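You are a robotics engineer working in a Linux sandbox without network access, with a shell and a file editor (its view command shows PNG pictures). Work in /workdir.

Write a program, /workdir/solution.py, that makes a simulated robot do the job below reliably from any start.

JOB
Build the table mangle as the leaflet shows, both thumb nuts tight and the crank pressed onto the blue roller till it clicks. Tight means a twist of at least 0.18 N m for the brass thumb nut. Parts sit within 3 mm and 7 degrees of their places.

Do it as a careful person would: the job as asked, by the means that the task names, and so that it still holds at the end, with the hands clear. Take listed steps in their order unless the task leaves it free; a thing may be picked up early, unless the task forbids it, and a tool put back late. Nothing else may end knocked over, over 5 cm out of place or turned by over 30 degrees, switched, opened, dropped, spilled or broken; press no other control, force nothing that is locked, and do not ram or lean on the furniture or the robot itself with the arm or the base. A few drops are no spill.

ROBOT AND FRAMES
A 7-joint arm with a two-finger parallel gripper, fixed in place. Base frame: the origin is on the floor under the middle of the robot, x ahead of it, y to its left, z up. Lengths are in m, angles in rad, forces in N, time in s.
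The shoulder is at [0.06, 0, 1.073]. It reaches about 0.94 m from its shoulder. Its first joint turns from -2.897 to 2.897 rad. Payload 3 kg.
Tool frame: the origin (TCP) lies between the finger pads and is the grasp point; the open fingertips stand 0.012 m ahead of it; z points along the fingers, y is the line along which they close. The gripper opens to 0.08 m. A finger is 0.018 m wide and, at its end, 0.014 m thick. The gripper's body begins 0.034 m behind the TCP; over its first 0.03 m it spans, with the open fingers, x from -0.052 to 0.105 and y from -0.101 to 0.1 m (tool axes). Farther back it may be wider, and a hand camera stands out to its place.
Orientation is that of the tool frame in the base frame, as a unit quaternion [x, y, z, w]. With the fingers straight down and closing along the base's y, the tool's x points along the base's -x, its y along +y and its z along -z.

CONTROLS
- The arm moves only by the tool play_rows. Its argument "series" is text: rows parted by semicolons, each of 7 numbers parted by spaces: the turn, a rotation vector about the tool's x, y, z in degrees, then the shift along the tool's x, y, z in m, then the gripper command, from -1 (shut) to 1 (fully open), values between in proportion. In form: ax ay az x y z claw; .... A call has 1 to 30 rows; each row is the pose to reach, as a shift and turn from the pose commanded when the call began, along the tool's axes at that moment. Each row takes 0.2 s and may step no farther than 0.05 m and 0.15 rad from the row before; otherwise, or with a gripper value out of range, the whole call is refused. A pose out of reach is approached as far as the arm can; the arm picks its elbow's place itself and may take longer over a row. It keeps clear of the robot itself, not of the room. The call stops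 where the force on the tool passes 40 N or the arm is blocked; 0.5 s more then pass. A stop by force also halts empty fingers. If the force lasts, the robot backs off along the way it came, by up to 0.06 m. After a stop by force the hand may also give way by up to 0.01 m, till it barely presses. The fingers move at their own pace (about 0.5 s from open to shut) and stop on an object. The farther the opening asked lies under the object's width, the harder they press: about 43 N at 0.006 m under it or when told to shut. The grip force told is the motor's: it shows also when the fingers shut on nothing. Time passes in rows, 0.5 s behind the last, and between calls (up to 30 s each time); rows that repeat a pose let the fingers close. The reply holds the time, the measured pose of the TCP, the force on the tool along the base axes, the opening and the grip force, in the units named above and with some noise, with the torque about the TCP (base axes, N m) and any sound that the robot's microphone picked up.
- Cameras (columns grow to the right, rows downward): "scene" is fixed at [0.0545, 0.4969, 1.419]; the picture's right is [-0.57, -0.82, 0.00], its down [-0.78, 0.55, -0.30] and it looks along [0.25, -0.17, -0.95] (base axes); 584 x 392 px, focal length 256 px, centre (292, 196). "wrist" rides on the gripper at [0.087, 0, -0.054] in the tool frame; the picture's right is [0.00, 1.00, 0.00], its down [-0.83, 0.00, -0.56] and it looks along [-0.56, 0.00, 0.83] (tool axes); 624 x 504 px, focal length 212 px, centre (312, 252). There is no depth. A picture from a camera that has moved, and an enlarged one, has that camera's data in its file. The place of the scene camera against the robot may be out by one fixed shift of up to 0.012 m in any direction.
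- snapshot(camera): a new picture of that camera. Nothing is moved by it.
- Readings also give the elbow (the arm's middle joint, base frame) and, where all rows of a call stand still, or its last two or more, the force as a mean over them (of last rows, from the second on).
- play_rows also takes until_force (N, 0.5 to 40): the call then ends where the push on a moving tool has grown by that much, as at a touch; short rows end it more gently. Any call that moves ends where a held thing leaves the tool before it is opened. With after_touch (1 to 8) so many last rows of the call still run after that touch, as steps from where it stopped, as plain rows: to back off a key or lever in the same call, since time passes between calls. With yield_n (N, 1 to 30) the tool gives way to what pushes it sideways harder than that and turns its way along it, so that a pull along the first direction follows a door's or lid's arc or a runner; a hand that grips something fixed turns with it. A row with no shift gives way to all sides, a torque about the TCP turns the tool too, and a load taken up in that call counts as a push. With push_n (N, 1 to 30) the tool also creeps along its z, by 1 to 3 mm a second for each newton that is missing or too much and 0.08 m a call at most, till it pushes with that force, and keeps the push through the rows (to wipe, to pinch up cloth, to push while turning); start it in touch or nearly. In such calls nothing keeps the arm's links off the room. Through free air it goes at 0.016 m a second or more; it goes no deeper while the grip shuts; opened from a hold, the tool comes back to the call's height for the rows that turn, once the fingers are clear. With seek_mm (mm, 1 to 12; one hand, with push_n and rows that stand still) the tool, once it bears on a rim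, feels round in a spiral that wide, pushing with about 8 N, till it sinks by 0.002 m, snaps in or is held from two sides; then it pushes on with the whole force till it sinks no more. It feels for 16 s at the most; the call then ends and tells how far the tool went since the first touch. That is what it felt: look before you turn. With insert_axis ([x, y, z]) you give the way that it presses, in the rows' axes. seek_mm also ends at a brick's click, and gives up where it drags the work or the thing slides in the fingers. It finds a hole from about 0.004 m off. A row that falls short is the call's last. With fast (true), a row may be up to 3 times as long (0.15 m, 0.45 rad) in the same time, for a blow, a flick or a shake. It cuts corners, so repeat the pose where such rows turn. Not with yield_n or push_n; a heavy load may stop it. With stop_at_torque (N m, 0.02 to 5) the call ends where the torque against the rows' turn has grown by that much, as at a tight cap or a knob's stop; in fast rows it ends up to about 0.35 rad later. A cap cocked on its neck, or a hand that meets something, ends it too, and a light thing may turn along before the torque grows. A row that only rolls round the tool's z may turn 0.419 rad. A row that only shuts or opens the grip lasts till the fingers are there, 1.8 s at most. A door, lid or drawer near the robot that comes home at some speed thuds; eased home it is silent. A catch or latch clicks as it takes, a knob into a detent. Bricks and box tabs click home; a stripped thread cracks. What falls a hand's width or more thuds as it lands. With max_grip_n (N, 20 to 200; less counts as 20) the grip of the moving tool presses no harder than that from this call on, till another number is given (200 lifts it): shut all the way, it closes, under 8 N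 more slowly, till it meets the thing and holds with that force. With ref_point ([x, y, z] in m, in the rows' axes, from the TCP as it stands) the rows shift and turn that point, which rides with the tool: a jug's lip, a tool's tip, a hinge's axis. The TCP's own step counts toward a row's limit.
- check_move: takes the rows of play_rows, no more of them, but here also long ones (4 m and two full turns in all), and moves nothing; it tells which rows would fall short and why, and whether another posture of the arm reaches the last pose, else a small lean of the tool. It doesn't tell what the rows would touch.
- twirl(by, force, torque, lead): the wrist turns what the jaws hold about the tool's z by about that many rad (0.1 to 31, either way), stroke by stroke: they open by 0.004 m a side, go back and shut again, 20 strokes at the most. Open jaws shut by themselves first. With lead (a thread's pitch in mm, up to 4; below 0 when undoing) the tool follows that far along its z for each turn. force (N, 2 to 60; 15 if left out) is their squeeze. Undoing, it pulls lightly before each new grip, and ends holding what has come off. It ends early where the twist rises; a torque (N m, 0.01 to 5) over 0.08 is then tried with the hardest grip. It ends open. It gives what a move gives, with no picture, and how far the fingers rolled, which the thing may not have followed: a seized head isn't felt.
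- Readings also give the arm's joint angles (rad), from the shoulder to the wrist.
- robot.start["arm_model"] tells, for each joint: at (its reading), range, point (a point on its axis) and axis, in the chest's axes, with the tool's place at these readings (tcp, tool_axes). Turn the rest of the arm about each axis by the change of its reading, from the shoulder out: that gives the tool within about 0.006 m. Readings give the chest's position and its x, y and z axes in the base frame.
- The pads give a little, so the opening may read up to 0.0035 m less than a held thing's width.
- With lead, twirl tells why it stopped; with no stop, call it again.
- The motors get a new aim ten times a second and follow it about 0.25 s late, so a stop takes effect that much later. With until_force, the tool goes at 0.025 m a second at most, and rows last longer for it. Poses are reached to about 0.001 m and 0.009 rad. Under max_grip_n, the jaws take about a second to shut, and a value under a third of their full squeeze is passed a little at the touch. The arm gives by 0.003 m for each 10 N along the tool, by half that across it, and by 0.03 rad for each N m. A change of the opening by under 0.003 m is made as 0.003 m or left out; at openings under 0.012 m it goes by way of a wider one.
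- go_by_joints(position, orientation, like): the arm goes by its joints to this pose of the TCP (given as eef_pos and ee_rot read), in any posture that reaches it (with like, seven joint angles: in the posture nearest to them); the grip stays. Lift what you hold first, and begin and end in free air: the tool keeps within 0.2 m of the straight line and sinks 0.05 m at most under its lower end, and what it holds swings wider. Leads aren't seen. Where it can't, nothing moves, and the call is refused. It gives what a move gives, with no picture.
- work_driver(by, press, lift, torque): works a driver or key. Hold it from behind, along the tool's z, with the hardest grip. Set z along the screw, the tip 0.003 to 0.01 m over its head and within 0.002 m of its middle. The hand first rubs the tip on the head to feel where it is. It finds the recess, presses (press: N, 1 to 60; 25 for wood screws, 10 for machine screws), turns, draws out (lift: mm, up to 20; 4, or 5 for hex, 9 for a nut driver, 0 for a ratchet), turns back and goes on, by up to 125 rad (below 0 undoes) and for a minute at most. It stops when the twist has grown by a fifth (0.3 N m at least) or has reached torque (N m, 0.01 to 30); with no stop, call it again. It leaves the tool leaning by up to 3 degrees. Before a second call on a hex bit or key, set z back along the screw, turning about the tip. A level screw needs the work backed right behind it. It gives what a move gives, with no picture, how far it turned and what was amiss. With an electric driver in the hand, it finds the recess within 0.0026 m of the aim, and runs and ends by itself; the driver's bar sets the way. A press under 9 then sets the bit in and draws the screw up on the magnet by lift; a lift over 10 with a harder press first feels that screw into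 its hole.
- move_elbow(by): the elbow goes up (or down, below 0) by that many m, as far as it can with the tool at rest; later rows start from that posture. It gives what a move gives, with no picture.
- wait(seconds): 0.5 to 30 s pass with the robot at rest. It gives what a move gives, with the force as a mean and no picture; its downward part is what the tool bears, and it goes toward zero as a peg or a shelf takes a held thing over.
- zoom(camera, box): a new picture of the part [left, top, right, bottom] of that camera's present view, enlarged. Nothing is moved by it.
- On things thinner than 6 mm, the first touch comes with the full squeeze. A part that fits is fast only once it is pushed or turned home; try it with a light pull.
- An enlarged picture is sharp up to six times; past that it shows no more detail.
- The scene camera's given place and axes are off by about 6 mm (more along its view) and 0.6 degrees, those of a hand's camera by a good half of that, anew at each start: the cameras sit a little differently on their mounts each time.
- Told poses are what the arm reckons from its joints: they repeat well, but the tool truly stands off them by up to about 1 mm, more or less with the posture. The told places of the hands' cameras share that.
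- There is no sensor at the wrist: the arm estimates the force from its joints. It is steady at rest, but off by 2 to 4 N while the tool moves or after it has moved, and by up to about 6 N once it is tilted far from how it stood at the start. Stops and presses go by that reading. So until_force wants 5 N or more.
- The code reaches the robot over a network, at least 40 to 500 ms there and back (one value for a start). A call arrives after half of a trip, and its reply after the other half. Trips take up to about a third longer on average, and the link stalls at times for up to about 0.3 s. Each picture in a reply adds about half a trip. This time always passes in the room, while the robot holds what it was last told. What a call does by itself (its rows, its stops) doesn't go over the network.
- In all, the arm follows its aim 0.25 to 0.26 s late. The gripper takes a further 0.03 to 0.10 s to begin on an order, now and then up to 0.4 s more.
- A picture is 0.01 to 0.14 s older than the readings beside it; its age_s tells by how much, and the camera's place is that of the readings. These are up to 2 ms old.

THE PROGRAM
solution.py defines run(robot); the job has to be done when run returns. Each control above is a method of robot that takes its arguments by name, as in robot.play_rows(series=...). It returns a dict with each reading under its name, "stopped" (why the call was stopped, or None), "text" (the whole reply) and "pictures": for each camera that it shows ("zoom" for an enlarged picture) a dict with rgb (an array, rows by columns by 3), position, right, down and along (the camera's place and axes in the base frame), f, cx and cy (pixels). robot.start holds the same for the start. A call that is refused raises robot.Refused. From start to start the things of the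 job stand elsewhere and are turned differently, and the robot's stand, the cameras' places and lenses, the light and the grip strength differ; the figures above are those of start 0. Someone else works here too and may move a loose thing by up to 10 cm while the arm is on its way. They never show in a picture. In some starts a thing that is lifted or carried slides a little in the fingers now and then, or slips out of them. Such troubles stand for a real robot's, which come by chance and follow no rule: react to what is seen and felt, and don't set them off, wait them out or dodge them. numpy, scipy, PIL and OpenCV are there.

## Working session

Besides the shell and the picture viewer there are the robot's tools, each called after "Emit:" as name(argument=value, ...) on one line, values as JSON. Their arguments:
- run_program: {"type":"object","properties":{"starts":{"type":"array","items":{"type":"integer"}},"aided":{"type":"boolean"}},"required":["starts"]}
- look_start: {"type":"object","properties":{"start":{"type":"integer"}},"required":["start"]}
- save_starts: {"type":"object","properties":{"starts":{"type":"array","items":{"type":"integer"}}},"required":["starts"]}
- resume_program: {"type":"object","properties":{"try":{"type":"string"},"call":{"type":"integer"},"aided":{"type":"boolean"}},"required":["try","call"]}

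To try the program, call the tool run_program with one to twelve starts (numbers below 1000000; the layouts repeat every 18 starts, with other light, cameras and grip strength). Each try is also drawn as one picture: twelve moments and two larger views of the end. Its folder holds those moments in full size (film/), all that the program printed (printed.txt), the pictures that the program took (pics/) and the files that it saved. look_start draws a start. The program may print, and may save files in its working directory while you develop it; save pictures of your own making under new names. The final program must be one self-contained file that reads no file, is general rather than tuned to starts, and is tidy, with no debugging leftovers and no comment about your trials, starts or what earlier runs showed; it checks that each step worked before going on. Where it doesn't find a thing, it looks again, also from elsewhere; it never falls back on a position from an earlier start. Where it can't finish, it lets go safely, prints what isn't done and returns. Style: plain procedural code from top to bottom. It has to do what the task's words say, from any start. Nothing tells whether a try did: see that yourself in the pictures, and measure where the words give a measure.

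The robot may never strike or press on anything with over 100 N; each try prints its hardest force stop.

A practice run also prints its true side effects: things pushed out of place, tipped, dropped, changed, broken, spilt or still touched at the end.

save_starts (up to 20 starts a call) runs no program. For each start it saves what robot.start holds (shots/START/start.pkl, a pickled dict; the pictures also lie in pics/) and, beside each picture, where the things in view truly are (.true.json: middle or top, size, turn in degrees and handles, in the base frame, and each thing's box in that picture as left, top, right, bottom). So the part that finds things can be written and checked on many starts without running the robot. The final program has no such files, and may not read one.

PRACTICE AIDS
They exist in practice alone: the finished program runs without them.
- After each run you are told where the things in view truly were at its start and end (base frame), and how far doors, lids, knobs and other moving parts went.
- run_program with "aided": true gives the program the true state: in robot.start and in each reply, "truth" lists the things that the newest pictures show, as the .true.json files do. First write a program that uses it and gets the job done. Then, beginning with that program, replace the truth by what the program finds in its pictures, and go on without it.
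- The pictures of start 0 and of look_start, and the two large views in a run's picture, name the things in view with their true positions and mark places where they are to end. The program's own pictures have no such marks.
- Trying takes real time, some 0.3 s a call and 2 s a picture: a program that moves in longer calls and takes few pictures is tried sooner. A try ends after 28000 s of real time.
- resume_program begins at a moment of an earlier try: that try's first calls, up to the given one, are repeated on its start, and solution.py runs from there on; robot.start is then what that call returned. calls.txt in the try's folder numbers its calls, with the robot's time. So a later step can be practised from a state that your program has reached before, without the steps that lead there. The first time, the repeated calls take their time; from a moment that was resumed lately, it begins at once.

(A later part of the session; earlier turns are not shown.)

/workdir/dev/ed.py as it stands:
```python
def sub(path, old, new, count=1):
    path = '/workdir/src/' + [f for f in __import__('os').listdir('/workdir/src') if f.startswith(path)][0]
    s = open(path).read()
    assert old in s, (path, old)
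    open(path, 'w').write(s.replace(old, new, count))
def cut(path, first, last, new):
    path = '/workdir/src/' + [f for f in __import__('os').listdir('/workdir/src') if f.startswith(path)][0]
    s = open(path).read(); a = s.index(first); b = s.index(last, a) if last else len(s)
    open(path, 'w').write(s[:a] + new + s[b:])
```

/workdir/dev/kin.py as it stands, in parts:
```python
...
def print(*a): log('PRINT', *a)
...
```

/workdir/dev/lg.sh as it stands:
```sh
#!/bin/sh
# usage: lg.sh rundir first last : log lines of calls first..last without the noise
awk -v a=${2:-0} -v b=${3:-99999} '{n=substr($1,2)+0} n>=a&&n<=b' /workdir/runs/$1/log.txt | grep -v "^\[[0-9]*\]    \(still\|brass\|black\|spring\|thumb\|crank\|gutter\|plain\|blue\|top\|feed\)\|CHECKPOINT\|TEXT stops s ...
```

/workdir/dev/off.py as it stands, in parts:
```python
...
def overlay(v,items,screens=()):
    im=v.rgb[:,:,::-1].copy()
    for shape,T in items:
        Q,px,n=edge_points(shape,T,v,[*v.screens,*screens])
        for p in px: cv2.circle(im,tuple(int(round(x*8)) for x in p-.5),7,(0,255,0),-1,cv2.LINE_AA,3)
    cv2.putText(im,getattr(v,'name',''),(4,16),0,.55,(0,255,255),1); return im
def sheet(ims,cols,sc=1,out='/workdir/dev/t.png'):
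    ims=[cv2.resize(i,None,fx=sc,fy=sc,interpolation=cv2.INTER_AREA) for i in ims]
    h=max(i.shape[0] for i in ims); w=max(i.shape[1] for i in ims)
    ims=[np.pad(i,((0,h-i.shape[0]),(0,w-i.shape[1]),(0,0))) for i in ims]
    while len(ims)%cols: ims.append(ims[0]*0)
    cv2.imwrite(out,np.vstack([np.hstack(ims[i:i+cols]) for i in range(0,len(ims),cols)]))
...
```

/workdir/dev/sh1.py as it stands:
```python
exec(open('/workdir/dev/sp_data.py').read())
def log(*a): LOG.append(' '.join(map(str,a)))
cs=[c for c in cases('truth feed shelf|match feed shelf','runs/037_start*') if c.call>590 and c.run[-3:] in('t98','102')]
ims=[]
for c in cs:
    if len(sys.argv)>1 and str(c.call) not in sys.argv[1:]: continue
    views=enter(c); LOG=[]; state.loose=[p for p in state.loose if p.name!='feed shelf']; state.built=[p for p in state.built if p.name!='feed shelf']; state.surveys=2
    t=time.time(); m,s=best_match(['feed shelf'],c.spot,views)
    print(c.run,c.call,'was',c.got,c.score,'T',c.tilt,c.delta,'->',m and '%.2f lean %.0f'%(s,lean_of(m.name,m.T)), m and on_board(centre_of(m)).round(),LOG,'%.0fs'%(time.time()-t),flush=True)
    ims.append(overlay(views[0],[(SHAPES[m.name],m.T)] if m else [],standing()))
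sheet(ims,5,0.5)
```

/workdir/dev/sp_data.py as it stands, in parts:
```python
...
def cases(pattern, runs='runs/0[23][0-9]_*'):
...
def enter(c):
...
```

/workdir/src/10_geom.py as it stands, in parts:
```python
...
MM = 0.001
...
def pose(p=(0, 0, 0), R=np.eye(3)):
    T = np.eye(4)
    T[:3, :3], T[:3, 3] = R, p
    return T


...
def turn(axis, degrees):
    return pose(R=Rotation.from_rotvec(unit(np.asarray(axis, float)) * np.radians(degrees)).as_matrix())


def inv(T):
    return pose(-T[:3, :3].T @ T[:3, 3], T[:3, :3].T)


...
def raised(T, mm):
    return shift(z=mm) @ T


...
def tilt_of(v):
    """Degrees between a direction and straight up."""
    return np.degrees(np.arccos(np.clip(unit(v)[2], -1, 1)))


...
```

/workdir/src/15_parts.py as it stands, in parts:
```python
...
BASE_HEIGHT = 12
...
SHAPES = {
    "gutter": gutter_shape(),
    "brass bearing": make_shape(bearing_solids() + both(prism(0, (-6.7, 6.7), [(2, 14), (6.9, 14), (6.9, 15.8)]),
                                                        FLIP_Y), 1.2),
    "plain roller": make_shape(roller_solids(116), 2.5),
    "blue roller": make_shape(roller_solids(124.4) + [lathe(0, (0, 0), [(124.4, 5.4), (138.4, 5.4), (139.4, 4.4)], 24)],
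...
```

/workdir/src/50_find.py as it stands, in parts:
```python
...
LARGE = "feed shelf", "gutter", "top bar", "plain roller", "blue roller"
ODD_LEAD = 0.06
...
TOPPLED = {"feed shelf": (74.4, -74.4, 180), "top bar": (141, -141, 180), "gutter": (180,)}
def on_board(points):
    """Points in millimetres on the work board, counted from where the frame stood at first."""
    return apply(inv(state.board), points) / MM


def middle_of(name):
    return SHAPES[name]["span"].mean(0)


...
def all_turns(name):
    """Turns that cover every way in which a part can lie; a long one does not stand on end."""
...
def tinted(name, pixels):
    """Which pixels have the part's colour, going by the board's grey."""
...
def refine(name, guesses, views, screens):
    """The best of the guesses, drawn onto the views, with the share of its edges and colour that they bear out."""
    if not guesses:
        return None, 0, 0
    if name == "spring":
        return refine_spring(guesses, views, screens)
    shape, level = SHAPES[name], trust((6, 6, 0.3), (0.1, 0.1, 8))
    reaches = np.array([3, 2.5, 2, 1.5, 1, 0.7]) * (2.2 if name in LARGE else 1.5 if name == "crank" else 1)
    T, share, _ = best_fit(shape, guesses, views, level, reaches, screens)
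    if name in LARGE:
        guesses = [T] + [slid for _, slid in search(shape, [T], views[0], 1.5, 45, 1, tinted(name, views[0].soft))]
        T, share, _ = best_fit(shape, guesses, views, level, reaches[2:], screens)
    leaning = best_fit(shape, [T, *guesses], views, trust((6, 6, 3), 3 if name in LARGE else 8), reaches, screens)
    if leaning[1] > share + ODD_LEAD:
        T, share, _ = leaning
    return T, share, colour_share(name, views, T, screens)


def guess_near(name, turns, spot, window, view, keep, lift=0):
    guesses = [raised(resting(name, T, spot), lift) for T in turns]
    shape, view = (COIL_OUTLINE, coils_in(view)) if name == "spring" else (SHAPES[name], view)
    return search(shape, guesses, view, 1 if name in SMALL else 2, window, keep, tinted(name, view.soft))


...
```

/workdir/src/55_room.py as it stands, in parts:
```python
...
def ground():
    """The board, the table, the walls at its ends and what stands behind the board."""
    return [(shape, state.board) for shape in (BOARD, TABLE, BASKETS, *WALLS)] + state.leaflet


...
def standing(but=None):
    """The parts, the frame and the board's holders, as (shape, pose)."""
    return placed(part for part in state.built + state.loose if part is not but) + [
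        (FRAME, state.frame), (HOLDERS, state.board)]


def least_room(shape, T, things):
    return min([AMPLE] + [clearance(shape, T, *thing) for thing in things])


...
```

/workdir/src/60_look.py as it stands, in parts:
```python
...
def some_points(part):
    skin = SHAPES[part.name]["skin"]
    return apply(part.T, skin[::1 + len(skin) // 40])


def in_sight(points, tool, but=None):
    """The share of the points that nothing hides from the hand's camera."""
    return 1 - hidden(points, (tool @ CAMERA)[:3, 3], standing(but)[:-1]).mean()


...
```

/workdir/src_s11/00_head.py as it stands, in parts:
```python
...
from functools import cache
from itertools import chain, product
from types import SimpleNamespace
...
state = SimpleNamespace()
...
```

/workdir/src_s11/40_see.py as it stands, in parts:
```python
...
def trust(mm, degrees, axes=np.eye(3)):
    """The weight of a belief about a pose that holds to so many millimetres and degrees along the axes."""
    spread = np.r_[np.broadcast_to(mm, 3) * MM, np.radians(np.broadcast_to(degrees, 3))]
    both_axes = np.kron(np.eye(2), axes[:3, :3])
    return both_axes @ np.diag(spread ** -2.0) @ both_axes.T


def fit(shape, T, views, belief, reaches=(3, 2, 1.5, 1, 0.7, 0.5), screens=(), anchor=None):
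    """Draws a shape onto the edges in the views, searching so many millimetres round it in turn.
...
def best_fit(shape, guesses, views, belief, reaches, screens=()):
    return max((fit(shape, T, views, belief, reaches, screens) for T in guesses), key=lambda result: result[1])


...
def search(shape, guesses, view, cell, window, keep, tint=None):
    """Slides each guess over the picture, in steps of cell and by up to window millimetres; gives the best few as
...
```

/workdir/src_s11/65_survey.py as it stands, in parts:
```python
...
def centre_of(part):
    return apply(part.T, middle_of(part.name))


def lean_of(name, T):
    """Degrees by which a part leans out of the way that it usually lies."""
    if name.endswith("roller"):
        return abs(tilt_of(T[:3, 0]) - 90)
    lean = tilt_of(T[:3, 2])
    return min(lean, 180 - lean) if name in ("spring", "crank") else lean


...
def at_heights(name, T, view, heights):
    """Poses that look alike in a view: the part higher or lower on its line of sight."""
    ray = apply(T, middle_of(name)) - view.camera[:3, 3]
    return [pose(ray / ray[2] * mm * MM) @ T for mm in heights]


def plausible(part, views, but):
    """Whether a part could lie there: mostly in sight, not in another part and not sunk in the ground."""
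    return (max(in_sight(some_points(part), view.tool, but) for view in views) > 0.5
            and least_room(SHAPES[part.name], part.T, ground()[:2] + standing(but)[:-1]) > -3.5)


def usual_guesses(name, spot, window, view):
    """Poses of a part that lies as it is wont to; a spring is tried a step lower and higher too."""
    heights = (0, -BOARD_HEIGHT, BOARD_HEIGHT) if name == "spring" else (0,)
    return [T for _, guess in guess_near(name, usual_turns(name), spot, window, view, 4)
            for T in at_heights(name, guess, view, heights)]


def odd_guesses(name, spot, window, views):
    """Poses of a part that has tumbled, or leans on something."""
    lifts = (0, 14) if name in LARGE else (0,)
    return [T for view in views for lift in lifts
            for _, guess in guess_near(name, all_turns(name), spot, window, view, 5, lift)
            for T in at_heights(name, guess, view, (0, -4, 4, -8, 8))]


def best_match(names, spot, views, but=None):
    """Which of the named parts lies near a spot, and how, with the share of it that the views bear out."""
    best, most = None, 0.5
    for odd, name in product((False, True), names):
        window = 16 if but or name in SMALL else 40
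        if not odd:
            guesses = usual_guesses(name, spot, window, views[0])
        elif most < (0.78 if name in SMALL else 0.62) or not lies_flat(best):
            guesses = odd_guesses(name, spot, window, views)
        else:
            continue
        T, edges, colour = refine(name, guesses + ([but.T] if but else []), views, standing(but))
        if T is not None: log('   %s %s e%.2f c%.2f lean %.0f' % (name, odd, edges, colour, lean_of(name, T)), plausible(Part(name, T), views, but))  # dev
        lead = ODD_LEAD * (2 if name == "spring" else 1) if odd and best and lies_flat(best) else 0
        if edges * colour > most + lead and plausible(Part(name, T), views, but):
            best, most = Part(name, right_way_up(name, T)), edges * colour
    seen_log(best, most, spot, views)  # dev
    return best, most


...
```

```bash
cd /workdir; cat > /tmp/e1.py <<'EOF'
exec(open('/workdir/dev/ed.py').read())
cut('65', 'def plausible', 'def usual_guesses', '''def has_room(name, T, but):
    """Whether a part could lie there: not in another part and not sunk in the ground."""
    return least_room(SHAPES[name], T, ground()[:2] + standing(but)[:-1]) > -3.5


def plausible(part, views, but):
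    return max(in_sight(some_points(part), view.tool, but) for view in views) > 0.5 and has_room(part.name, part.T, but)


''')
cut('65', 'def odd_guesses', 'def best_match', '''def odd_guesses(name, spot, window, views, but):
    """Poses of a part that has tumbled, or leans on something."""
    guesses = []
    for view, lift in product(views, (-BASE_HEIGHT, 0, BASE_HEIGHT) if name in LARGE else (0,)):
        hits = (at_heights(name, guess, view, (0, -4, 4, -8, 8))
                for _, guess in guess_near(name, all_turns(name), spot, window, view, 40, lift))
        if name in LARGE:
            hits = filter(None, ([T for T in poses if has_room(name, T, but)] for poses in hits))
        guesses += chain(*islice(hits, 5))
    return guesses


''')
sub('65', 'odd_guesses(name, spot, window, views)\n        else', 'odd_guesses(name, spot, window, views, but)\n        else')
sub('00', 'from itertools import chain, product', 'from itertools import chain, islice, product')
EOF
python /tmp/e1.py; export OMP_NUM_THREADS=1 OPENBLAS_NUM_THREADS=1; (python dev/sh1.py 646 654 658 662 692 696 > /tmp/a.txt &  python dev/sh1.py 700 714 722 738 649 653 > /tmp/b.txt; wait); cat /tmp/a.txt /tmp/b.txt | cut -c1-260
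```

```text
037_start98 646 was None 0.5 T 58 [18.7 24.1 17.5] -> 0.57 lean 74 [ 14. -70.  27.] ['   feed shelf False e0.57 c1.00 lean 74 True', '   feed shelf True e0.53 c0.56 lean 17 True'] 25s
037_start98 654 was feed shelf 0.66 T 90 [-23.2 -14.7  -2.6] -> 0.86 lean 58 [ 12. -68.  23.] ['   feed shelf False e0.63 c1.00 lean 74 True', '   feed shelf True e0.86 c1.00 lean 58 True'] 24s
037_start98 658 was feed shelf 0.56 T 90 [-19.8 -18.7  -2.6] -> 0.78 lean 57 [ 12. -68.  22.] ['   feed shelf False e0.64 c0.77 lean 74 False', '   feed shelf True e0.78 c1.00 lean 57 True'] 25s
037_start98 662 was feed shelf 0.55 T 58 [ 4.6 -5.2  9. ] -> 0.58 lean 59 [ 14. -68.  23.] ['   feed shelf False e0.39 c1.00 lean 74 True', '   feed shelf True e0.58 c1.00 lean 59 True'] 24s
037_start98 692 was None 0.5 T 58 [13.8 16.  -2.3] -> 0.77 lean 58 [ 12. -68.  23.] ['   feed shelf False e0.63 c0.70 lean 0 False', '   feed shelf True e0.77 c1.00 lean 58 True'] 26s
037_start98 696 was None 0.5 T 58 [-14.6  39.6  -2.3] -> 0.80 lean 57 [ 12. -68.  22.] ['   feed shelf False e0.55 c1.00 lean 74 True', '   feed shelf True e0.80 c1.00 lean 57 True'] 27s
037_start102 649 was None 0.5 T 180 [ -6.8   9.6 -19.7] -> 0.90 lean 180 [-119. -214.   28.] ['   feed shelf False e0.90 c1.00 lean 180 True', '   feed shelf True e0.90 c1.00 lean 180 True'] 23s
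037_start102 653 was None 0.5 T 180 [  3.2  -4.3 -19.7] -> 0.92 lean 180 [-118. -214.   28.] ['   feed shelf False e0.91 c1.00 lean 180 True', '   feed shelf True e0.92 c1.00 lean 180 True'] 24s
037_start98 700 was None 0.5 T 58 [ 50.5 -22.2  -2.3] -> 0.53 lean 74 [ 12. -73.  27.] ['   feed shelf False e0.53 c1.00 lean 74 True', '   feed shelf True e0.54 c0.78 lean 62 True'] 24s
037_start98 714 was feed shelf 0.65 T 90 [-21.4 -14.4  -5.5] -> 0.86 lean 58 [ 12. -68.  23.] ['   feed shelf False e0.62 c0.74 lean 0 False', '   feed shelf True e0.86 c1.00 lean 58 True'] 26s
037_start98 722 was feed shelf 0.73 T 90 [-15.7 -19.   -5.1] -> 0.78 lean 58 [ 12. -68.  22.] ['   feed shelf False e0.61 c0.81 lean 12 False', '   feed shelf True e0.78 c1.00 lean 58 True'] 26s
037_start98 738 was feed shelf 0.75 T 90 [-16.5 -18.1  -6.3] -> 0.78 lean 58 [ 12. -68.  22.] ['   feed shelf False e0.55 c0.80 lean 0 False', '   feed shelf True e0.78 c1.00 lean 58 True'] 27s
```

```bash
cd /workdir; cat > /tmp/e1.py <<'EOF'
exec(open('/workdir/dev/ed.py').read())
sub('50', '''    if leaning[1] > share + ODD_LEAD:
        T, share, _ = leaning
    return''', '''    if leaning[1] > share + ODD_LEAD:
        T, share, _ = leaning
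    if name in TOPPLED and share < 0.75 and tilt_of(T[:3, 2]) > 10:
        middle = pose(middle_of(name))
        rolled = [raised(T @ middle @ turn(X, roll) @ inv(middle), mm) for roll in range(-18, 19, 6) for mm in (-8, -4, 0, 4)]
        guesses = [T] + [slid for _, slid in search(shape, rolled, views[0], 1.5, 12, 10, tinted(name, views[0].soft))]
        T, share, _ = best_fit(shape, guesses, views, trust((6, 6, 3), 3), reaches[1:], screens)
    return''')
EOF
python /tmp/e1.py; export OMP_NUM_THREADS=1 OPENBLAS_NUM_THREADS=1; (python dev/sh1.py 646 654 658 662 692 696 > /tmp/a.txt &  python dev/sh1.py 700 714 722 738 649 653 > /tmp/b.txt; wait); cat /tmp/a.txt /tmp/b.txt | cut -c1-260
```

```text
037_start98 646 was None 0.5 T 58 [18.7 24.1 17.5] -> 0.71 lean 57 [ 12. -68.  23.] ['   feed shelf False e0.71 c1.00 lean 57 True', '   feed shelf True e0.52 c0.57 lean 17 True'] 30s
037_start98 654 was feed shelf 0.66 T 90 [-23.2 -14.7  -2.6] -> 0.86 lean 58 [ 12. -68.  23.] ['   feed shelf False e0.85 c1.00 lean 58 True', '   feed shelf True e0.86 c1.00 lean 58 True'] 27s
037_start98 658 was feed shelf 0.56 T 90 [-19.8 -18.7  -2.6] -> 0.78 lean 57 [ 12. -68.  22.] ['   feed shelf False e0.67 c0.77 lean 74 False', '   feed shelf True e0.78 c1.00 lean 57 True'] 27s
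037_start98 662 was feed shelf 0.55 T 58 [ 4.6 -5.2  9. ] -> 0.75 lean 58 [ 13. -68.  23.] ['   feed shelf False e0.73 c1.00 lean 58 True', '   feed shelf True e0.75 c1.00 lean 58 True'] 27s
037_start98 692 was None 0.5 T 58 [13.8 16.  -2.3] -> 0.77 lean 58 [ 12. -68.  23.] ['   feed shelf False e0.63 c0.70 lean 0 False', '   feed shelf True e0.77 c1.00 lean 58 True'] 27s
037_start98 696 was None 0.5 T 58 [-14.6  39.6  -2.3] -> 0.80 lean 57 [ 12. -68.  22.] ['   feed shelf False e0.80 c1.00 lean 57 True', '   feed shelf True e0.80 c1.00 lean 57 True'] 28s
037_start102 649 was None 0.5 T 180 [ -6.8   9.6 -19.7] -> 0.90 lean 180 [-119. -214.   28.] ['   feed shelf False e0.90 c1.00 lean 180 True', '   feed shelf True e0.90 c1.00 lean 180 True'] 26s
037_start102 653 was None 0.5 T 180 [  3.2  -4.3 -19.7] -> 0.92 lean 180 [-118. -214.   28.] ['   feed shelf False e0.91 c1.00 lean 180 True', '   feed shelf True e0.92 c1.00 lean 180 True'] 26s
037_start98 700 was None 0.5 T 58 [ 50.5 -22.2  -2.3] -> 0.56 lean 57 [ 11. -69.  22.] ['   feed shelf False e0.56 c1.00 lean 57 True', '   feed shelf True e0.54 c0.98 lean 65 True'] 28s
037_start98 714 was feed shelf 0.65 T 90 [-21.4 -14.4  -5.5] -> 0.86 lean 58 [ 12. -68.  23.] ['   feed shelf False e0.62 c0.74 lean 0 False', '   feed shelf True e0.86 c1.00 lean 58 True'] 27s
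037_start98 722 was feed shelf 0.73 T 90 [-15.7 -19.   -5.1] -> 0.78 lean 58 [ 12. -68.  22.] ['   feed shelf False e0.63 c0.85 lean 24 True', '   feed shelf True e0.78 c1.00 lean 58 True'] 26s
037_start98 738 was feed shelf 0.75 T 90 [-16.5 -18.1  -6.3] -> 0.78 lean 58 [ 12. -68.  22.] ['   feed shelf False e0.55 c0.80 lean 0 False', '   feed shelf True e0.78 c1.00 lean 58 True'] 26s
```

```bash
cd /workdir; cat > dev/reg.py <<'EOF'
exec(open('/workdir/dev/sp_data.py').read())
def log(*a): LOG.append(' '.join(map(str,a)))
import random, collections
print({n:len(s['filling']) for n,s in SHAPES.items()})
cs=[c for c in cases('match','runs/03[567]_start*') if c.got==c.true]
random.seed(1); random.shuffle(cs); by=collections.defaultdict(list)
for c in cs: by[c.true].append(c)
half=int(sys.argv[1]); N=int(sys.argv[2])
for n in sorted(by)[half::2]:
    out=[]
    for c in by[n][:N]:
        views=enter(c); LOG=[]; state.surveys=1
        state.loose=[p for p in state.loose if not(p.name==n and np.linalg.norm(centre_of(p)-c.spot)<.03)]
        m,s=best_match([n],c.spot,views)
        out.append('%.2f>%.2f'%(c.score,s)+('' if m and np.linalg.norm(centre_of(m)-c.spot)<.002 else '!%s/%d'%(c.run,c.call)))
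    print(n,*out,flush=True)
EOF
export OMP_NUM_THREADS=1 OPENBLAS_NUM_THREADS=1; (python dev/reg.py 0 16 > /tmp/a.txt 2>&1 &  python dev/reg.py 1 16 > /tmp/b.txt 2>&1; wait); cat /tmp/a.txt /tmp/b.txt | cut -c1-400
```

```text
{'gutter': 400, 'brass bearing': 400, 'plain roller': 400, 'blue roller': 400, 'black bearing': 400, 'spring': 400, 'top bar': 400, 'thumb nut': 400, 'feed shelf': 400, 'crank': 400}
black bearing 0.94>0.94 0.95>0.95 0.95>0.95 0.98>0.98 0.96>0.97 0.94>0.94 0.91>0.50!037_start102/248 0.96>0.96 0.93>0.94 0.96>0.96 0.94>0.94 0.95>0.96 0.97>0.97 0.94>0.95 0.82>0.79 0.94>0.94
brass bearing 0.90>0.90 0.90>0.90 0.87>0.87 0.87>0.87 0.89>0.89 0.90>0.91 0.87>0.87 0.87>0.87 0.91>0.91 0.89>0.88 0.88>0.88 0.89>0.89 0.92>0.92 0.88>0.89 0.89>0.88 0.92>0.92
feed shelf 0.81>0.81 0.59>0.88 0.79>0.79 0.91>0.88 0.83>0.83 0.85>0.85 0.86>0.86 0.77>0.80 0.95>0.95 0.93>0.93 0.55>0.75!037_start98/662 0.86>0.86 0.90>0.90 0.80>0.80 0.88>0.88
plain roller 0.88>0.88 0.88>0.88 0.93>0.85 0.90>0.90 0.78>0.84 0.92>0.92 0.87>0.87 0.89>0.89 0.87>0.87 0.85>0.85 0.85>0.85 0.92>0.92 0.88>0.88 0.87>0.87 0.72>0.85
thumb nut 0.97>0.97 0.98>0.98 0.91>0.91 0.97>0.97 0.96>0.96 0.97>0.97 0.96>0.96 0.96>0.96 0.96>0.96 0.95>0.95 0.97>0.96 0.88>0.89 0.96>0.96 0.94>0.94 0.88>0.90 0.97>0.97
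{'gutter': 400, 'brass bearing': 400, 'plain roller': 400, 'blue roller': 400, 'black bearing': 400, 'spring': 400, 'top bar': 400, 'thumb nut': 400, 'feed shelf': 400, 'crank': 400}
blue roller 0.91>0.91 0.87>0.87 0.86>0.86 0.87>0.87 0.83>0.84 0.90>0.89 0.89>0.89 0.90>0.90 0.89>0.89 0.83>0.83 0.87>0.86 0.90>0.90
crank 0.63>0.64 0.85>0.84 0.75>0.74 0.87>0.81 0.89>0.89 0.76>0.76 0.82>0.82 0.70>0.70 0.88>0.89 0.71>0.72 0.83>0.83 0.77>0.80 0.78>0.78 0.71>0.71 0.83>0.83 0.75>0.75
gutter 0.97>0.98 0.95>0.94 0.91>0.92 0.92>0.92 0.94>0.93 0.89>0.89 0.88>0.88 0.83>0.78 0.95>0.84 0.91>0.90 0.91>0.73!037_start96/62 0.84>0.84 0.91>0.90 0.89>0.91 0.87>0.88 0.94>0.95
spring 0.96>0.96 1.00>1.00 0.74>0.99 0.81>0.91 0.70>0.88!036_start77/729 0.69>0.94 0.66>0.92 0.89>0.93 0.84>0.96 0.96>0.95 0.93>0.93 0.86>0.99 0.88>0.97 0.75>0.81 0.92>0.92 0.76>0.96
top bar 0.85>0.91 0.93>0.93 0.86>0.91 0.84>0.84 0.82>0.89 0.81>0.83 0.84>0.84 0.87>0.87 0.85>0.85 0.86>0.87 0.80>0.82
```

```bash
cd /workdir; cat > /tmp/r2.py <<'EOF'
exec(open('/workdir/dev/sp_data.py').read())
ims=[]
for run,call in ('037_start102',248),('037_start96',62),('036_start77',729):
    c=[c for c in cases('match','runs/'+run) if c.call==call][0]
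    views=enter(c); n=c.true; state.surveys=1
    print(run,call,c.p,c.delta,[ (p.name,on_board(centre_of(p)).round()) for p in state.loose if np.linalg.norm(centre_of(p)-c.spot)<.12], len(state.built))
    state.loose=[p for p in state.loose if not(p.name==n and np.linalg.norm(centre_of(p)-c.spot)<.03)]
    m,s=best_match([n],c.spot,views); print(m and on_board(centre_of(m)))
    ims+=[overlay(v,[(SHAPES[m.name],m.T)] if m else [],standing()) for v in views]
sheet(ims,2,.6)
EOF
python /tmp/r2.py; sh dev/lg.sh 037_start102 236 250 200;  sh dev/lg.sh 037_start96 50 63 200
```

```text
037_start102 248 [-145. -297.    7.] [-0.3  0.3 -0.3] [('thumb nut', array([ -82., -267.,    8.]))] 6
   black bearing False e0.45 c1.00 lean 0 True
   black bearing True e0.72 c1.00 lean 161 False
None
037_start96 62 [ -12. -217.    8.] [ 0.   0.3 -0. ] [('black bearing', array([-104., -168.,   12.]))] 0
   gutter False e0.73 c1.00 lean 5 True
[ -10.44 -217.04    6.51]
036_start77 729 [ -9. -81.   8.] [1.4 0.4 0.3] [] 8
   spring False e0.88 c1.00 lean 90 True
[ -9.01 -83.97   6.74]
[240] SITS black bearing 0.97 [ 0.7 -0.5 -0.4] 3.5 truth [ 1.  -0.4  0. ] T4 frame [-0.2  0.1  0.2]
[240] ===== 6 black bearing
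[244] SITS blue roller 0.93 [-1.1  0.3 -0.7] 0.1 truth [-0.4  0.9  0. ] T90 frame [-0.1 -0.1  0.2]
[248] match black bearing 0.91 [-145. -297.    7.] lean 20 truth black bearing T20 [-0.3  0.3 -0.3]
[248] grip black bearing [ 0.  0. 29.] [1. 0. 0.] tilt 0 23
[250] hover fit 0.97 [-0.2 -0.2  0.2 -0.5 -0.  -0.6]
[50] match spring 0.92 [-177. -240.   12.] lean 0 truth spring T0 [-0.8 -0.1 -0. ]
[50] spot [-390. -270.    8.] len 26 area 514 [] ['spring']
[54] match None 0.50 [-390. -270.    8.] None truth thumb nut T0 [-32.5  37.1  -0.1]
[54] spot [-191.  -67.    8.] len 37 area 447 [] ['spring']
[58] match spring 0.91 [-188.  -68.   12.] lean 0 truth spring T0 [-0.4 -0.1 -0. ]
[58] survey done; missing []
[62] match gutter 0.91 [ -12. -217.    8.] lean 0 truth gutter T0 [ 0.   0.3 -0. ]
[62] grip gutter [-47.   0.  20.] [0. 1. 0.] tilt 8 69.4
```

View /workdir/dev/t.png

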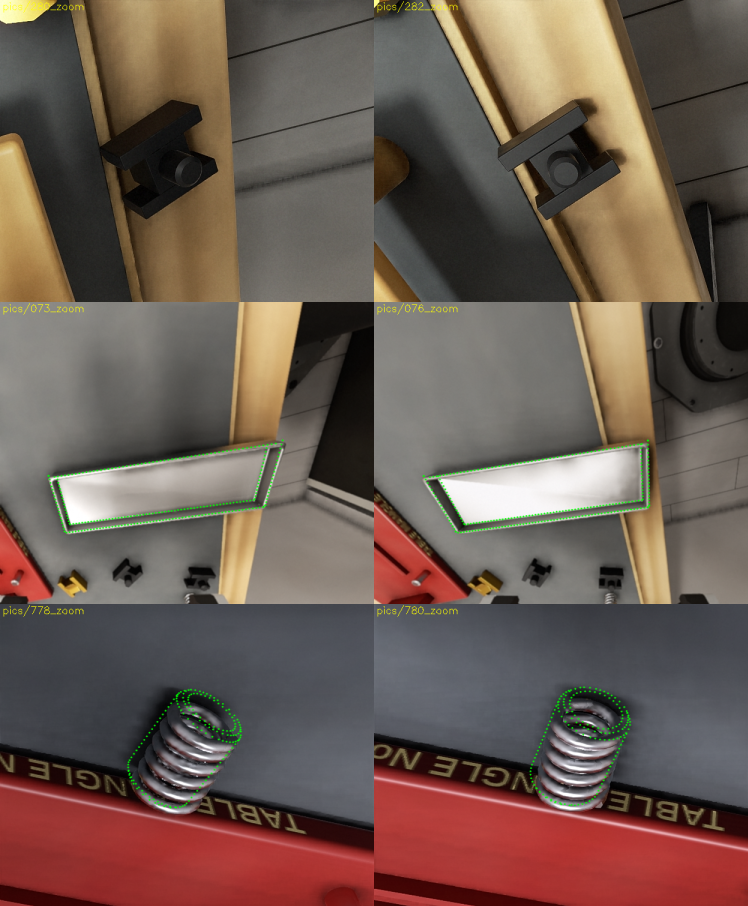

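```bash
cd /workdir; cat > dev/reg2.py <<'EOF'
exec(open('/workdir/dev/sp_data.py').read())
def log(*a): LOG.append(' '.join(map(str,a)))
import random, collections
cs=[c for c in cases('match','runs/03[3-7]_start*') if c.true in ('brass bearing','black bearing','thumb nut') and c.tilt>10 and np.linalg.norm(c.delta[:2])<14 and (c.got in(c.true,'None'))]
half=int(sys.argv[1]); print(len(cs)); bad=0; t=time.time()
for c in cs[half::2]:
    n=c.true; views=enter(c); LOG=[]; state.surveys=1
    state.loose=[p for p in state.loose if not(p.name==n and np.linalg.norm(centre_of(p)-c.truth)<.03)]
    m,s=best_match([n],c.spot+[.003,-.003,0],views)
    if not m or np.linalg.norm(centre_of(m)-c.truth)>.002 or abs(lean_of(n,m.T)-c.tilt)>4 or s<c.score-.1:
        bad+=1; print(c.run,c.call,n,c.tilt,'was',c.score,'now %.2f'%s,m and (centre_of(m)-c.truth)/MM,LOG,flush=True)
print('bad',bad,'of',len(cs[half::2]),'%.0fs'%(time.time()-t))
EOF
export OMP_NUM_THREADS=1 OPENBLAS_NUM_THREADS=1; (python dev/reg2.py 0 > /tmp/a.txt 2>&1 &  python dev/reg2.py 1 > /tmp/b.txt 2>&1; wait); cat /tmp/a.txt /tmp/b.txt | cut -c1-300
```

```text
55
033_start65 47 brass bearing 23 was 0.87 now 0.87 [ 0.58 -0.55  2.39] ['   brass bearing False e0.46 c1.00 lean 0 True', '   brass bearing True e0.87 c1.00 lean 26 True']
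035_start84 47 thumb nut 90 was 0.71 now 0.72 [-3.18  2.97  0.56] ['   thumb nut False e0.34 c1.00 lean 0 True', '   thumb nut True e0.72 c1.00 lean 89 True']
036_start77 36 black bearing 27 was 0.69 now 0.50 None ['   black bearing False e0.35 c1.00 lean 0 True', '   black bearing True e0.56 c1.00 lean 33 False']
036_start82 322 black bearing 90 was 0.91 now 0.81 [ 0.34 -0.48 -0.4 ] ['   black bearing False e0.30 c0.93 lean 0 True', '   black bearing True e0.81 c1.00 lean 92 True']
036_start83 316 black bearing 22 was 0.95 now 0.96 [-2.02 -0.02 -0.8 ] ['   black bearing False e0.42 c1.00 lean 0 True', '   black bearing True e0.96 c1.00 lean 22 True']
037_start105 121 brass bearing 22 was 0.91 now 0.55 [ 0.37 -1.77  0.94] ['   brass bearing False e0.38 c1.00 lean 0 True', '   brass bearing True e0.55 c1.00 lean 105 True']
037_start98 354 black bearing 27 was 0.92 now 0.50 None ['   black bearing False e0.47 c1.00 lean 0 True', '   black bearing True e0.65 c1.00 lean 56 False']
bad 7 of 28 163s
55
035_start84 244 black bearing 20 was 0.91 now 0.50 None ['   black bearing False e0.49 c1.00 lean 8 True', '   black bearing True e0.59 c1.00 lean 115 False']
037_start102 248 black bearing 20 was 0.91 now 0.50 None ['   black bearing False e0.43 c1.00 lean 0 True', '   black bearing True e0.72 c1.00 lean 161 False']
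bad 2 of 27 180s
```

```bash
cd /workdir; cat > /tmp/r3.py <<'EOF'
exec(open('/workdir/dev/sp_data.py').read())
def log(*a): pass
for run,call in ('037_start102',248),('035_start84',244),('037_start98',354),('037_start105',121),('036_start77',36):
    c=[c for c in cases('match','runs/'+run) if c.call==call][0]
    views=enter(c); n=c.true; state.surveys=1
    state.loose=[p for p in state.loose if not(p.name==n and np.linalg.norm(centre_of(p)-c.truth)<.03)]
    print(run,call,c.p)
    for v in views:
        out=[]
        for k,(s,g) in enumerate(guess_near(n,all_turns(n),c.spot+[.003,-.003,0],16,v,30)):
            T,e,col=refine(n,at_heights(n,g,v,(0,-4,4,-8,8)),views,standing())
            out.append('%.2f:%.0f/%.2f%s'%(s,lean_of(n,g),e,'' if has_room(n,T,None) else 'x'))
        print('  ',*out)
EOF
python /tmp/r3.py
```

```text
037_start102 248 [-145. -297.    7.]
   0.59:66/0.39 0.56:119/0.41x 0.56:161/0.72x 0.54:95/0.37x 0.53:153/0.47 0.51:72/0.47 0.50:121/0.48 0.50:157/0.47x 0.50:156/0.46 0.50:74/0.40x 0.49:122/0.41x 0.49:126/0.38 0.49:137/0.44x 0.48:81/0.47 0.48:83/0.53x 0.48:56/0.45 0.47:143/0.48x 0.46:49/0.38x 0.46:60/0.42 0.46:110/0.42 0.46:119/0.44x 0.46:149/0.45 0.46:130/0.43x 0.46:68/0.42x 0.45:169/0.47x 0.45:119/0.41 0.45:137/0.37 0.45:90/0.47 0.45:107/0.36 0.45:134/0.39
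   0.59:119/0.34x 0.57:121/0.30x 0.57:121/0.44 0.56:115/0.36x 0.56:104/0.45x 0.56:122/0.41 0.55:122/0.29x 0.55:146/0.34 0.55:68/0.42x 0.54:119/0.38 0.53:66/0.39x 0.52:77/0.40 0.52:157/0.35 0.52:117/0.42 0.51:106/0.32 0.51:105/0.45x 0.51:26/0.98 0.50:143/0.52x 0.50:104/0.44x 0.50:90/0.44x 0.50:137/0.40 0.50:77/0.34 0.50:98/0.40 0.50:90/0.49 0.50:110/0.36 0.50:36/0.53x 0.49:126/0.34 0.49:104/0.45x 0.49:90/0.49 0.49:115/0.41
035_start84 244 [-144. -297.    8.]
   0.60:77/0.57 0.56:101/0.33x 0.56:100/0.46 0.56:84/0.54x 0.55:95/0.48x 0.53:81/0.48x 0.53:113/0.53 0.53:83/0.61 0.51:26/0.95 0.51:115/0.39 0.51:79/0.44 0.51:68/0.39 0.51:119/0.49 0.51:106/0.37x 0.50:110/0.45 0.50:107/0.42 0.50:161/0.72x 0.50:115/0.53 0.50:117/0.48x 0.50:66/0.35 0.50:115/0.48 0.49:92/0.61x 0.49:74/0.52 0.49:107/0.52 0.49:134/0.44x 0.49:111/0.50 0.49:123/0.48x 0.49:145/0.43 0.49:132/0.54 0.49:143/0.47x
   0.60:115/0.59x 0.56:137/0.56x 0.55:123/0.44 0.54:126/0.39 0.54:21/0.56 0.53:132/0.43 0.53:95/0.43x 0.50:74/0.55 0.49:101/0.34 0.48:81/0.42x 0.48:104/0.43 0.48:60/0.43 0.48:95/0.46x 0.48:106/0.44 0.48:121/0.51 0.48:83/0.42x 0.48:42/0.47 0.47:105/0.39 0.47:115/0.47 0.47:107/0.47 0.47:113/0.47x 0.47:132/0.48 0.47:143/0.35 0.47:92/0.44x 0.47:113/0.48x 0.47:106/0.38 0.47:91/0.49 0.47:29/0.48 0.47:105/0.41x 0.47:86/0.44x
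037_start98 354 [-228. -296.    8.]
   0.57:119/0.63x 0.55:30/0.63x 0.55:70/0.47 0.53:113/0.46 0.53:56/0.63x 0.53:169/0.27x 0.52:84/0.50 0.52:92/0.42x 0.52:137/0.43 0.52:100/0.35x 0.51:33/0.59 0.51:157/0.84x 0.50:81/0.52x 0.50:93/0.43 0.50:106/0.34 0.50:101/0.37 0.50:137/0.64x 0.50:126/0.49x 0.50:130/0.49 0.49:146/0.65 0.49:81/0.59x 0.49:86/0.42x 0.49:143/0.25x 0.49:93/0.52x 0.49:119/0.49x 0.48:45/0.45x 0.48:115/0.46x 0.48:143/0.48 0.48:107/0.45 0.47:112/0.43x
   0.56:30/0.33 0.54:56/0.65x 0.54:149/0.62 0.53:117/0.65x 0.52:123/0.38 0.51:81/0.45x 0.51:146/0.27x 0.51:127/0.59x 0.51:112/0.51x 0.51:137/0.30x 0.50:95/0.47x 0.50:123/0.36 0.50:146/0.34x 0.49:45/0.39x 0.49:72/0.60 0.49:113/0.45 0.49:123/0.38 0.49:33/0.58x 0.48:30/0.62x 0.48:134/0.52 0.48:126/0.31x 0.47:97/0.42x 0.47:95/0.57x 0.47:119/0.33x 0.47:60/0.47x 0.47:45/0.57x 0.46:88/0.43x 0.46:66/0.45 0.46:113/0.42x 0.46:79/0.44
037_start105 121 [ -97. -292.    5.]
   0.71:115/0.39x 0.67:68/0.41 0.67:122/0.43 0.65:143/0.48 0.64:115/0.34x 0.63:121/0.48 0.63:117/0.39 0.63:49/0.55 0.63:79/0.45 0.63:161/0.67 0.63:68/0.59 0.62:126/0.36 0.61:74/0.50 0.61:83/0.40x 0.61:83/0.42 0.61:119/0.52x 0.60:77/0.48 0.60:75/0.43 0.60:73/0.46 0.60:77/0.36x 0.59:122/0.44 0.59:106/0.37x 0.59:130/0.42 0.59:36/0.91 0.59:72/0.43 0.59:64/0.34 0.59:121/0.43 0.59:119/0.42x 0.59:169/0.48 0.59:121/0.55
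   0.66:115/0.54 0.65:112/0.56 0.65:105/0.42 0.64:105/0.55 0.62:70/0.47 0.62:106/0.47 0.62:68/0.48 0.62:74/0.48 0.61:161/0.70 0.61:16/0.93 0.60:73/0.35x 0.60:88/0.23 0.60:26/0.92 0.60:77/0.52x 0.60:115/0.35 0.59:79/0.38 0.59:30/0.50 0.59:110/0.48x 0.59:107/0.39 0.59:121/0.34 0.59:74/0.37 0.59:77/0.49 0.58:115/0.35 0.58:153/0.53 0.58:110/0.54x 0.58:91/0.38x 0.57:66/0.38x 0.57:97/0.23 0.57:77/0.32 0.57:106/0.32x
036_start77 36 [-217. -292.    1.]
   0.57:75/0.34 0.57:119/0.49x 0.55:137/0.33 0.54:33/0.56x 0.54:130/0.52x 0.54:146/0.70 0.54:75/0.39 0.54:153/0.60x 0.52:84/0.40 0.52:16/0.44x 0.51:23/0.95 0.51:86/0.27 0.50:112/0.28 0.50:70/0.49x 0.50:115/0.35 0.50:66/0.51 0.49:123/0.37 0.49:30/0.58x 0.49:84/0.36 0.49:132/0.32 0.49:56/0.56x 0.49:91/0.36 0.48:45/0.36x 0.48:60/0.29x 0.48:81/0.49x 0.48:23/0.95 0.47:157/0.68x 0.47:84/0.29x 0.47:145/0.76x 0.47:81/0.57x
   0.55:106/0.49x 0.54:97/0.29 0.54:149/0.58 0.53:117/0.51x 0.51:127/0.49x 0.51:70/0.32x 0.50:93/0.49x 0.50:95/0.41 0.50:113/0.38x 0.50:105/0.36x 0.50:40/0.34 0.49:79/0.46x 0.49:81/0.28x 0.49:68/0.40x 0.49:122/0.33x 0.49:112/0.35 0.48:113/0.40 0.48:127/0.28x 0.48:56/0.57x 0.48:113/0.32x 0.48:134/0.57 0.48:123/0.32x 0.48:54/0.53x 0.48:96/0.28 0.48:79/0.37x 0.48:45/0.37x 0.48:42/0.31x 0.47:91/0.34 0.47:92/0.37 0.47:101/0.29x
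```

```bash
cd /workdir; cat > /tmp/e1.py <<'EOF'
exec(open('/workdir/dev/ed.py').read())
cut('65', 'def odd_guesses', 'def best_match', '''def odd_guesses(name, spot, window, views, but):
    """Poses of a part that has tumbled, or leans on something."""
    guesses = []
    for view, lift in product(views, (-BASE_HEIGHT, 0, BASE_HEIGHT) if name in LARGE else (0,)):
        hits = [T for _, T in guess_near(name, all_turns(name), spot, window, view, 80, lift)]
        if name not in (*LARGE, "spring"):
            fits = [fit(SHAPES[name], T, [view], trust((6, 6, 3), 8), (3, 2.5, 2, 1.5, 1)) for T in hits]
            hits = [T for T, _, _ in sorted(fits, key=lambda result: -result[1])]
        free = ([T for T in at_heights(name, hit, view, (0, -4, 4, -8, 8)) if has_room(name, T, but)] for hit in hits)
        guesses += chain(*islice(filter(None, free), 5))
    return guesses


''')
EOF
python /tmp/e1.py; export OMP_NUM_THREADS=1 OPENBLAS_NUM_THREADS=1; (python dev/reg2.py 0 > /tmp/a.txt 2>&1 &  python dev/reg2.py 1 > /tmp/b.txt 2>&1; wait); cat /tmp/a.txt /tmp/b.txt | cut -c1-300
```

```text
55
033_start65 47 brass bearing 23 was 0.87 now 0.92 [ 0.35 -0.38  2.16] ['   brass bearing False e0.46 c1.00 lean 0 True', '   brass bearing True e0.92 c1.00 lean 22 True']
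035_start84 480 thumb nut 42 was 0.85 now 0.93 [-0.54 -0.54  2.02] ['   thumb nut False e0.41 c1.00 lean 0 True', '   thumb nut True e0.93 c1.00 lean 42 True']
036_start83 316 black bearing 22 was 0.95 now 0.96 [-2.02 -0.01 -0.78] ['   black bearing False e0.42 c1.00 lean 0 True', '   black bearing True e0.96 c1.00 lean 22 True']
037_start92 42 thumb nut 42 was 0.88 now 0.90 [-0.01  0.93  1.85] ['   thumb nut False e0.35 c1.00 lean 0 True', '   thumb nut True e0.90 c1.00 lean 42 True']
bad 4 of 28 179s
55
bad 0 of 27 191s
```

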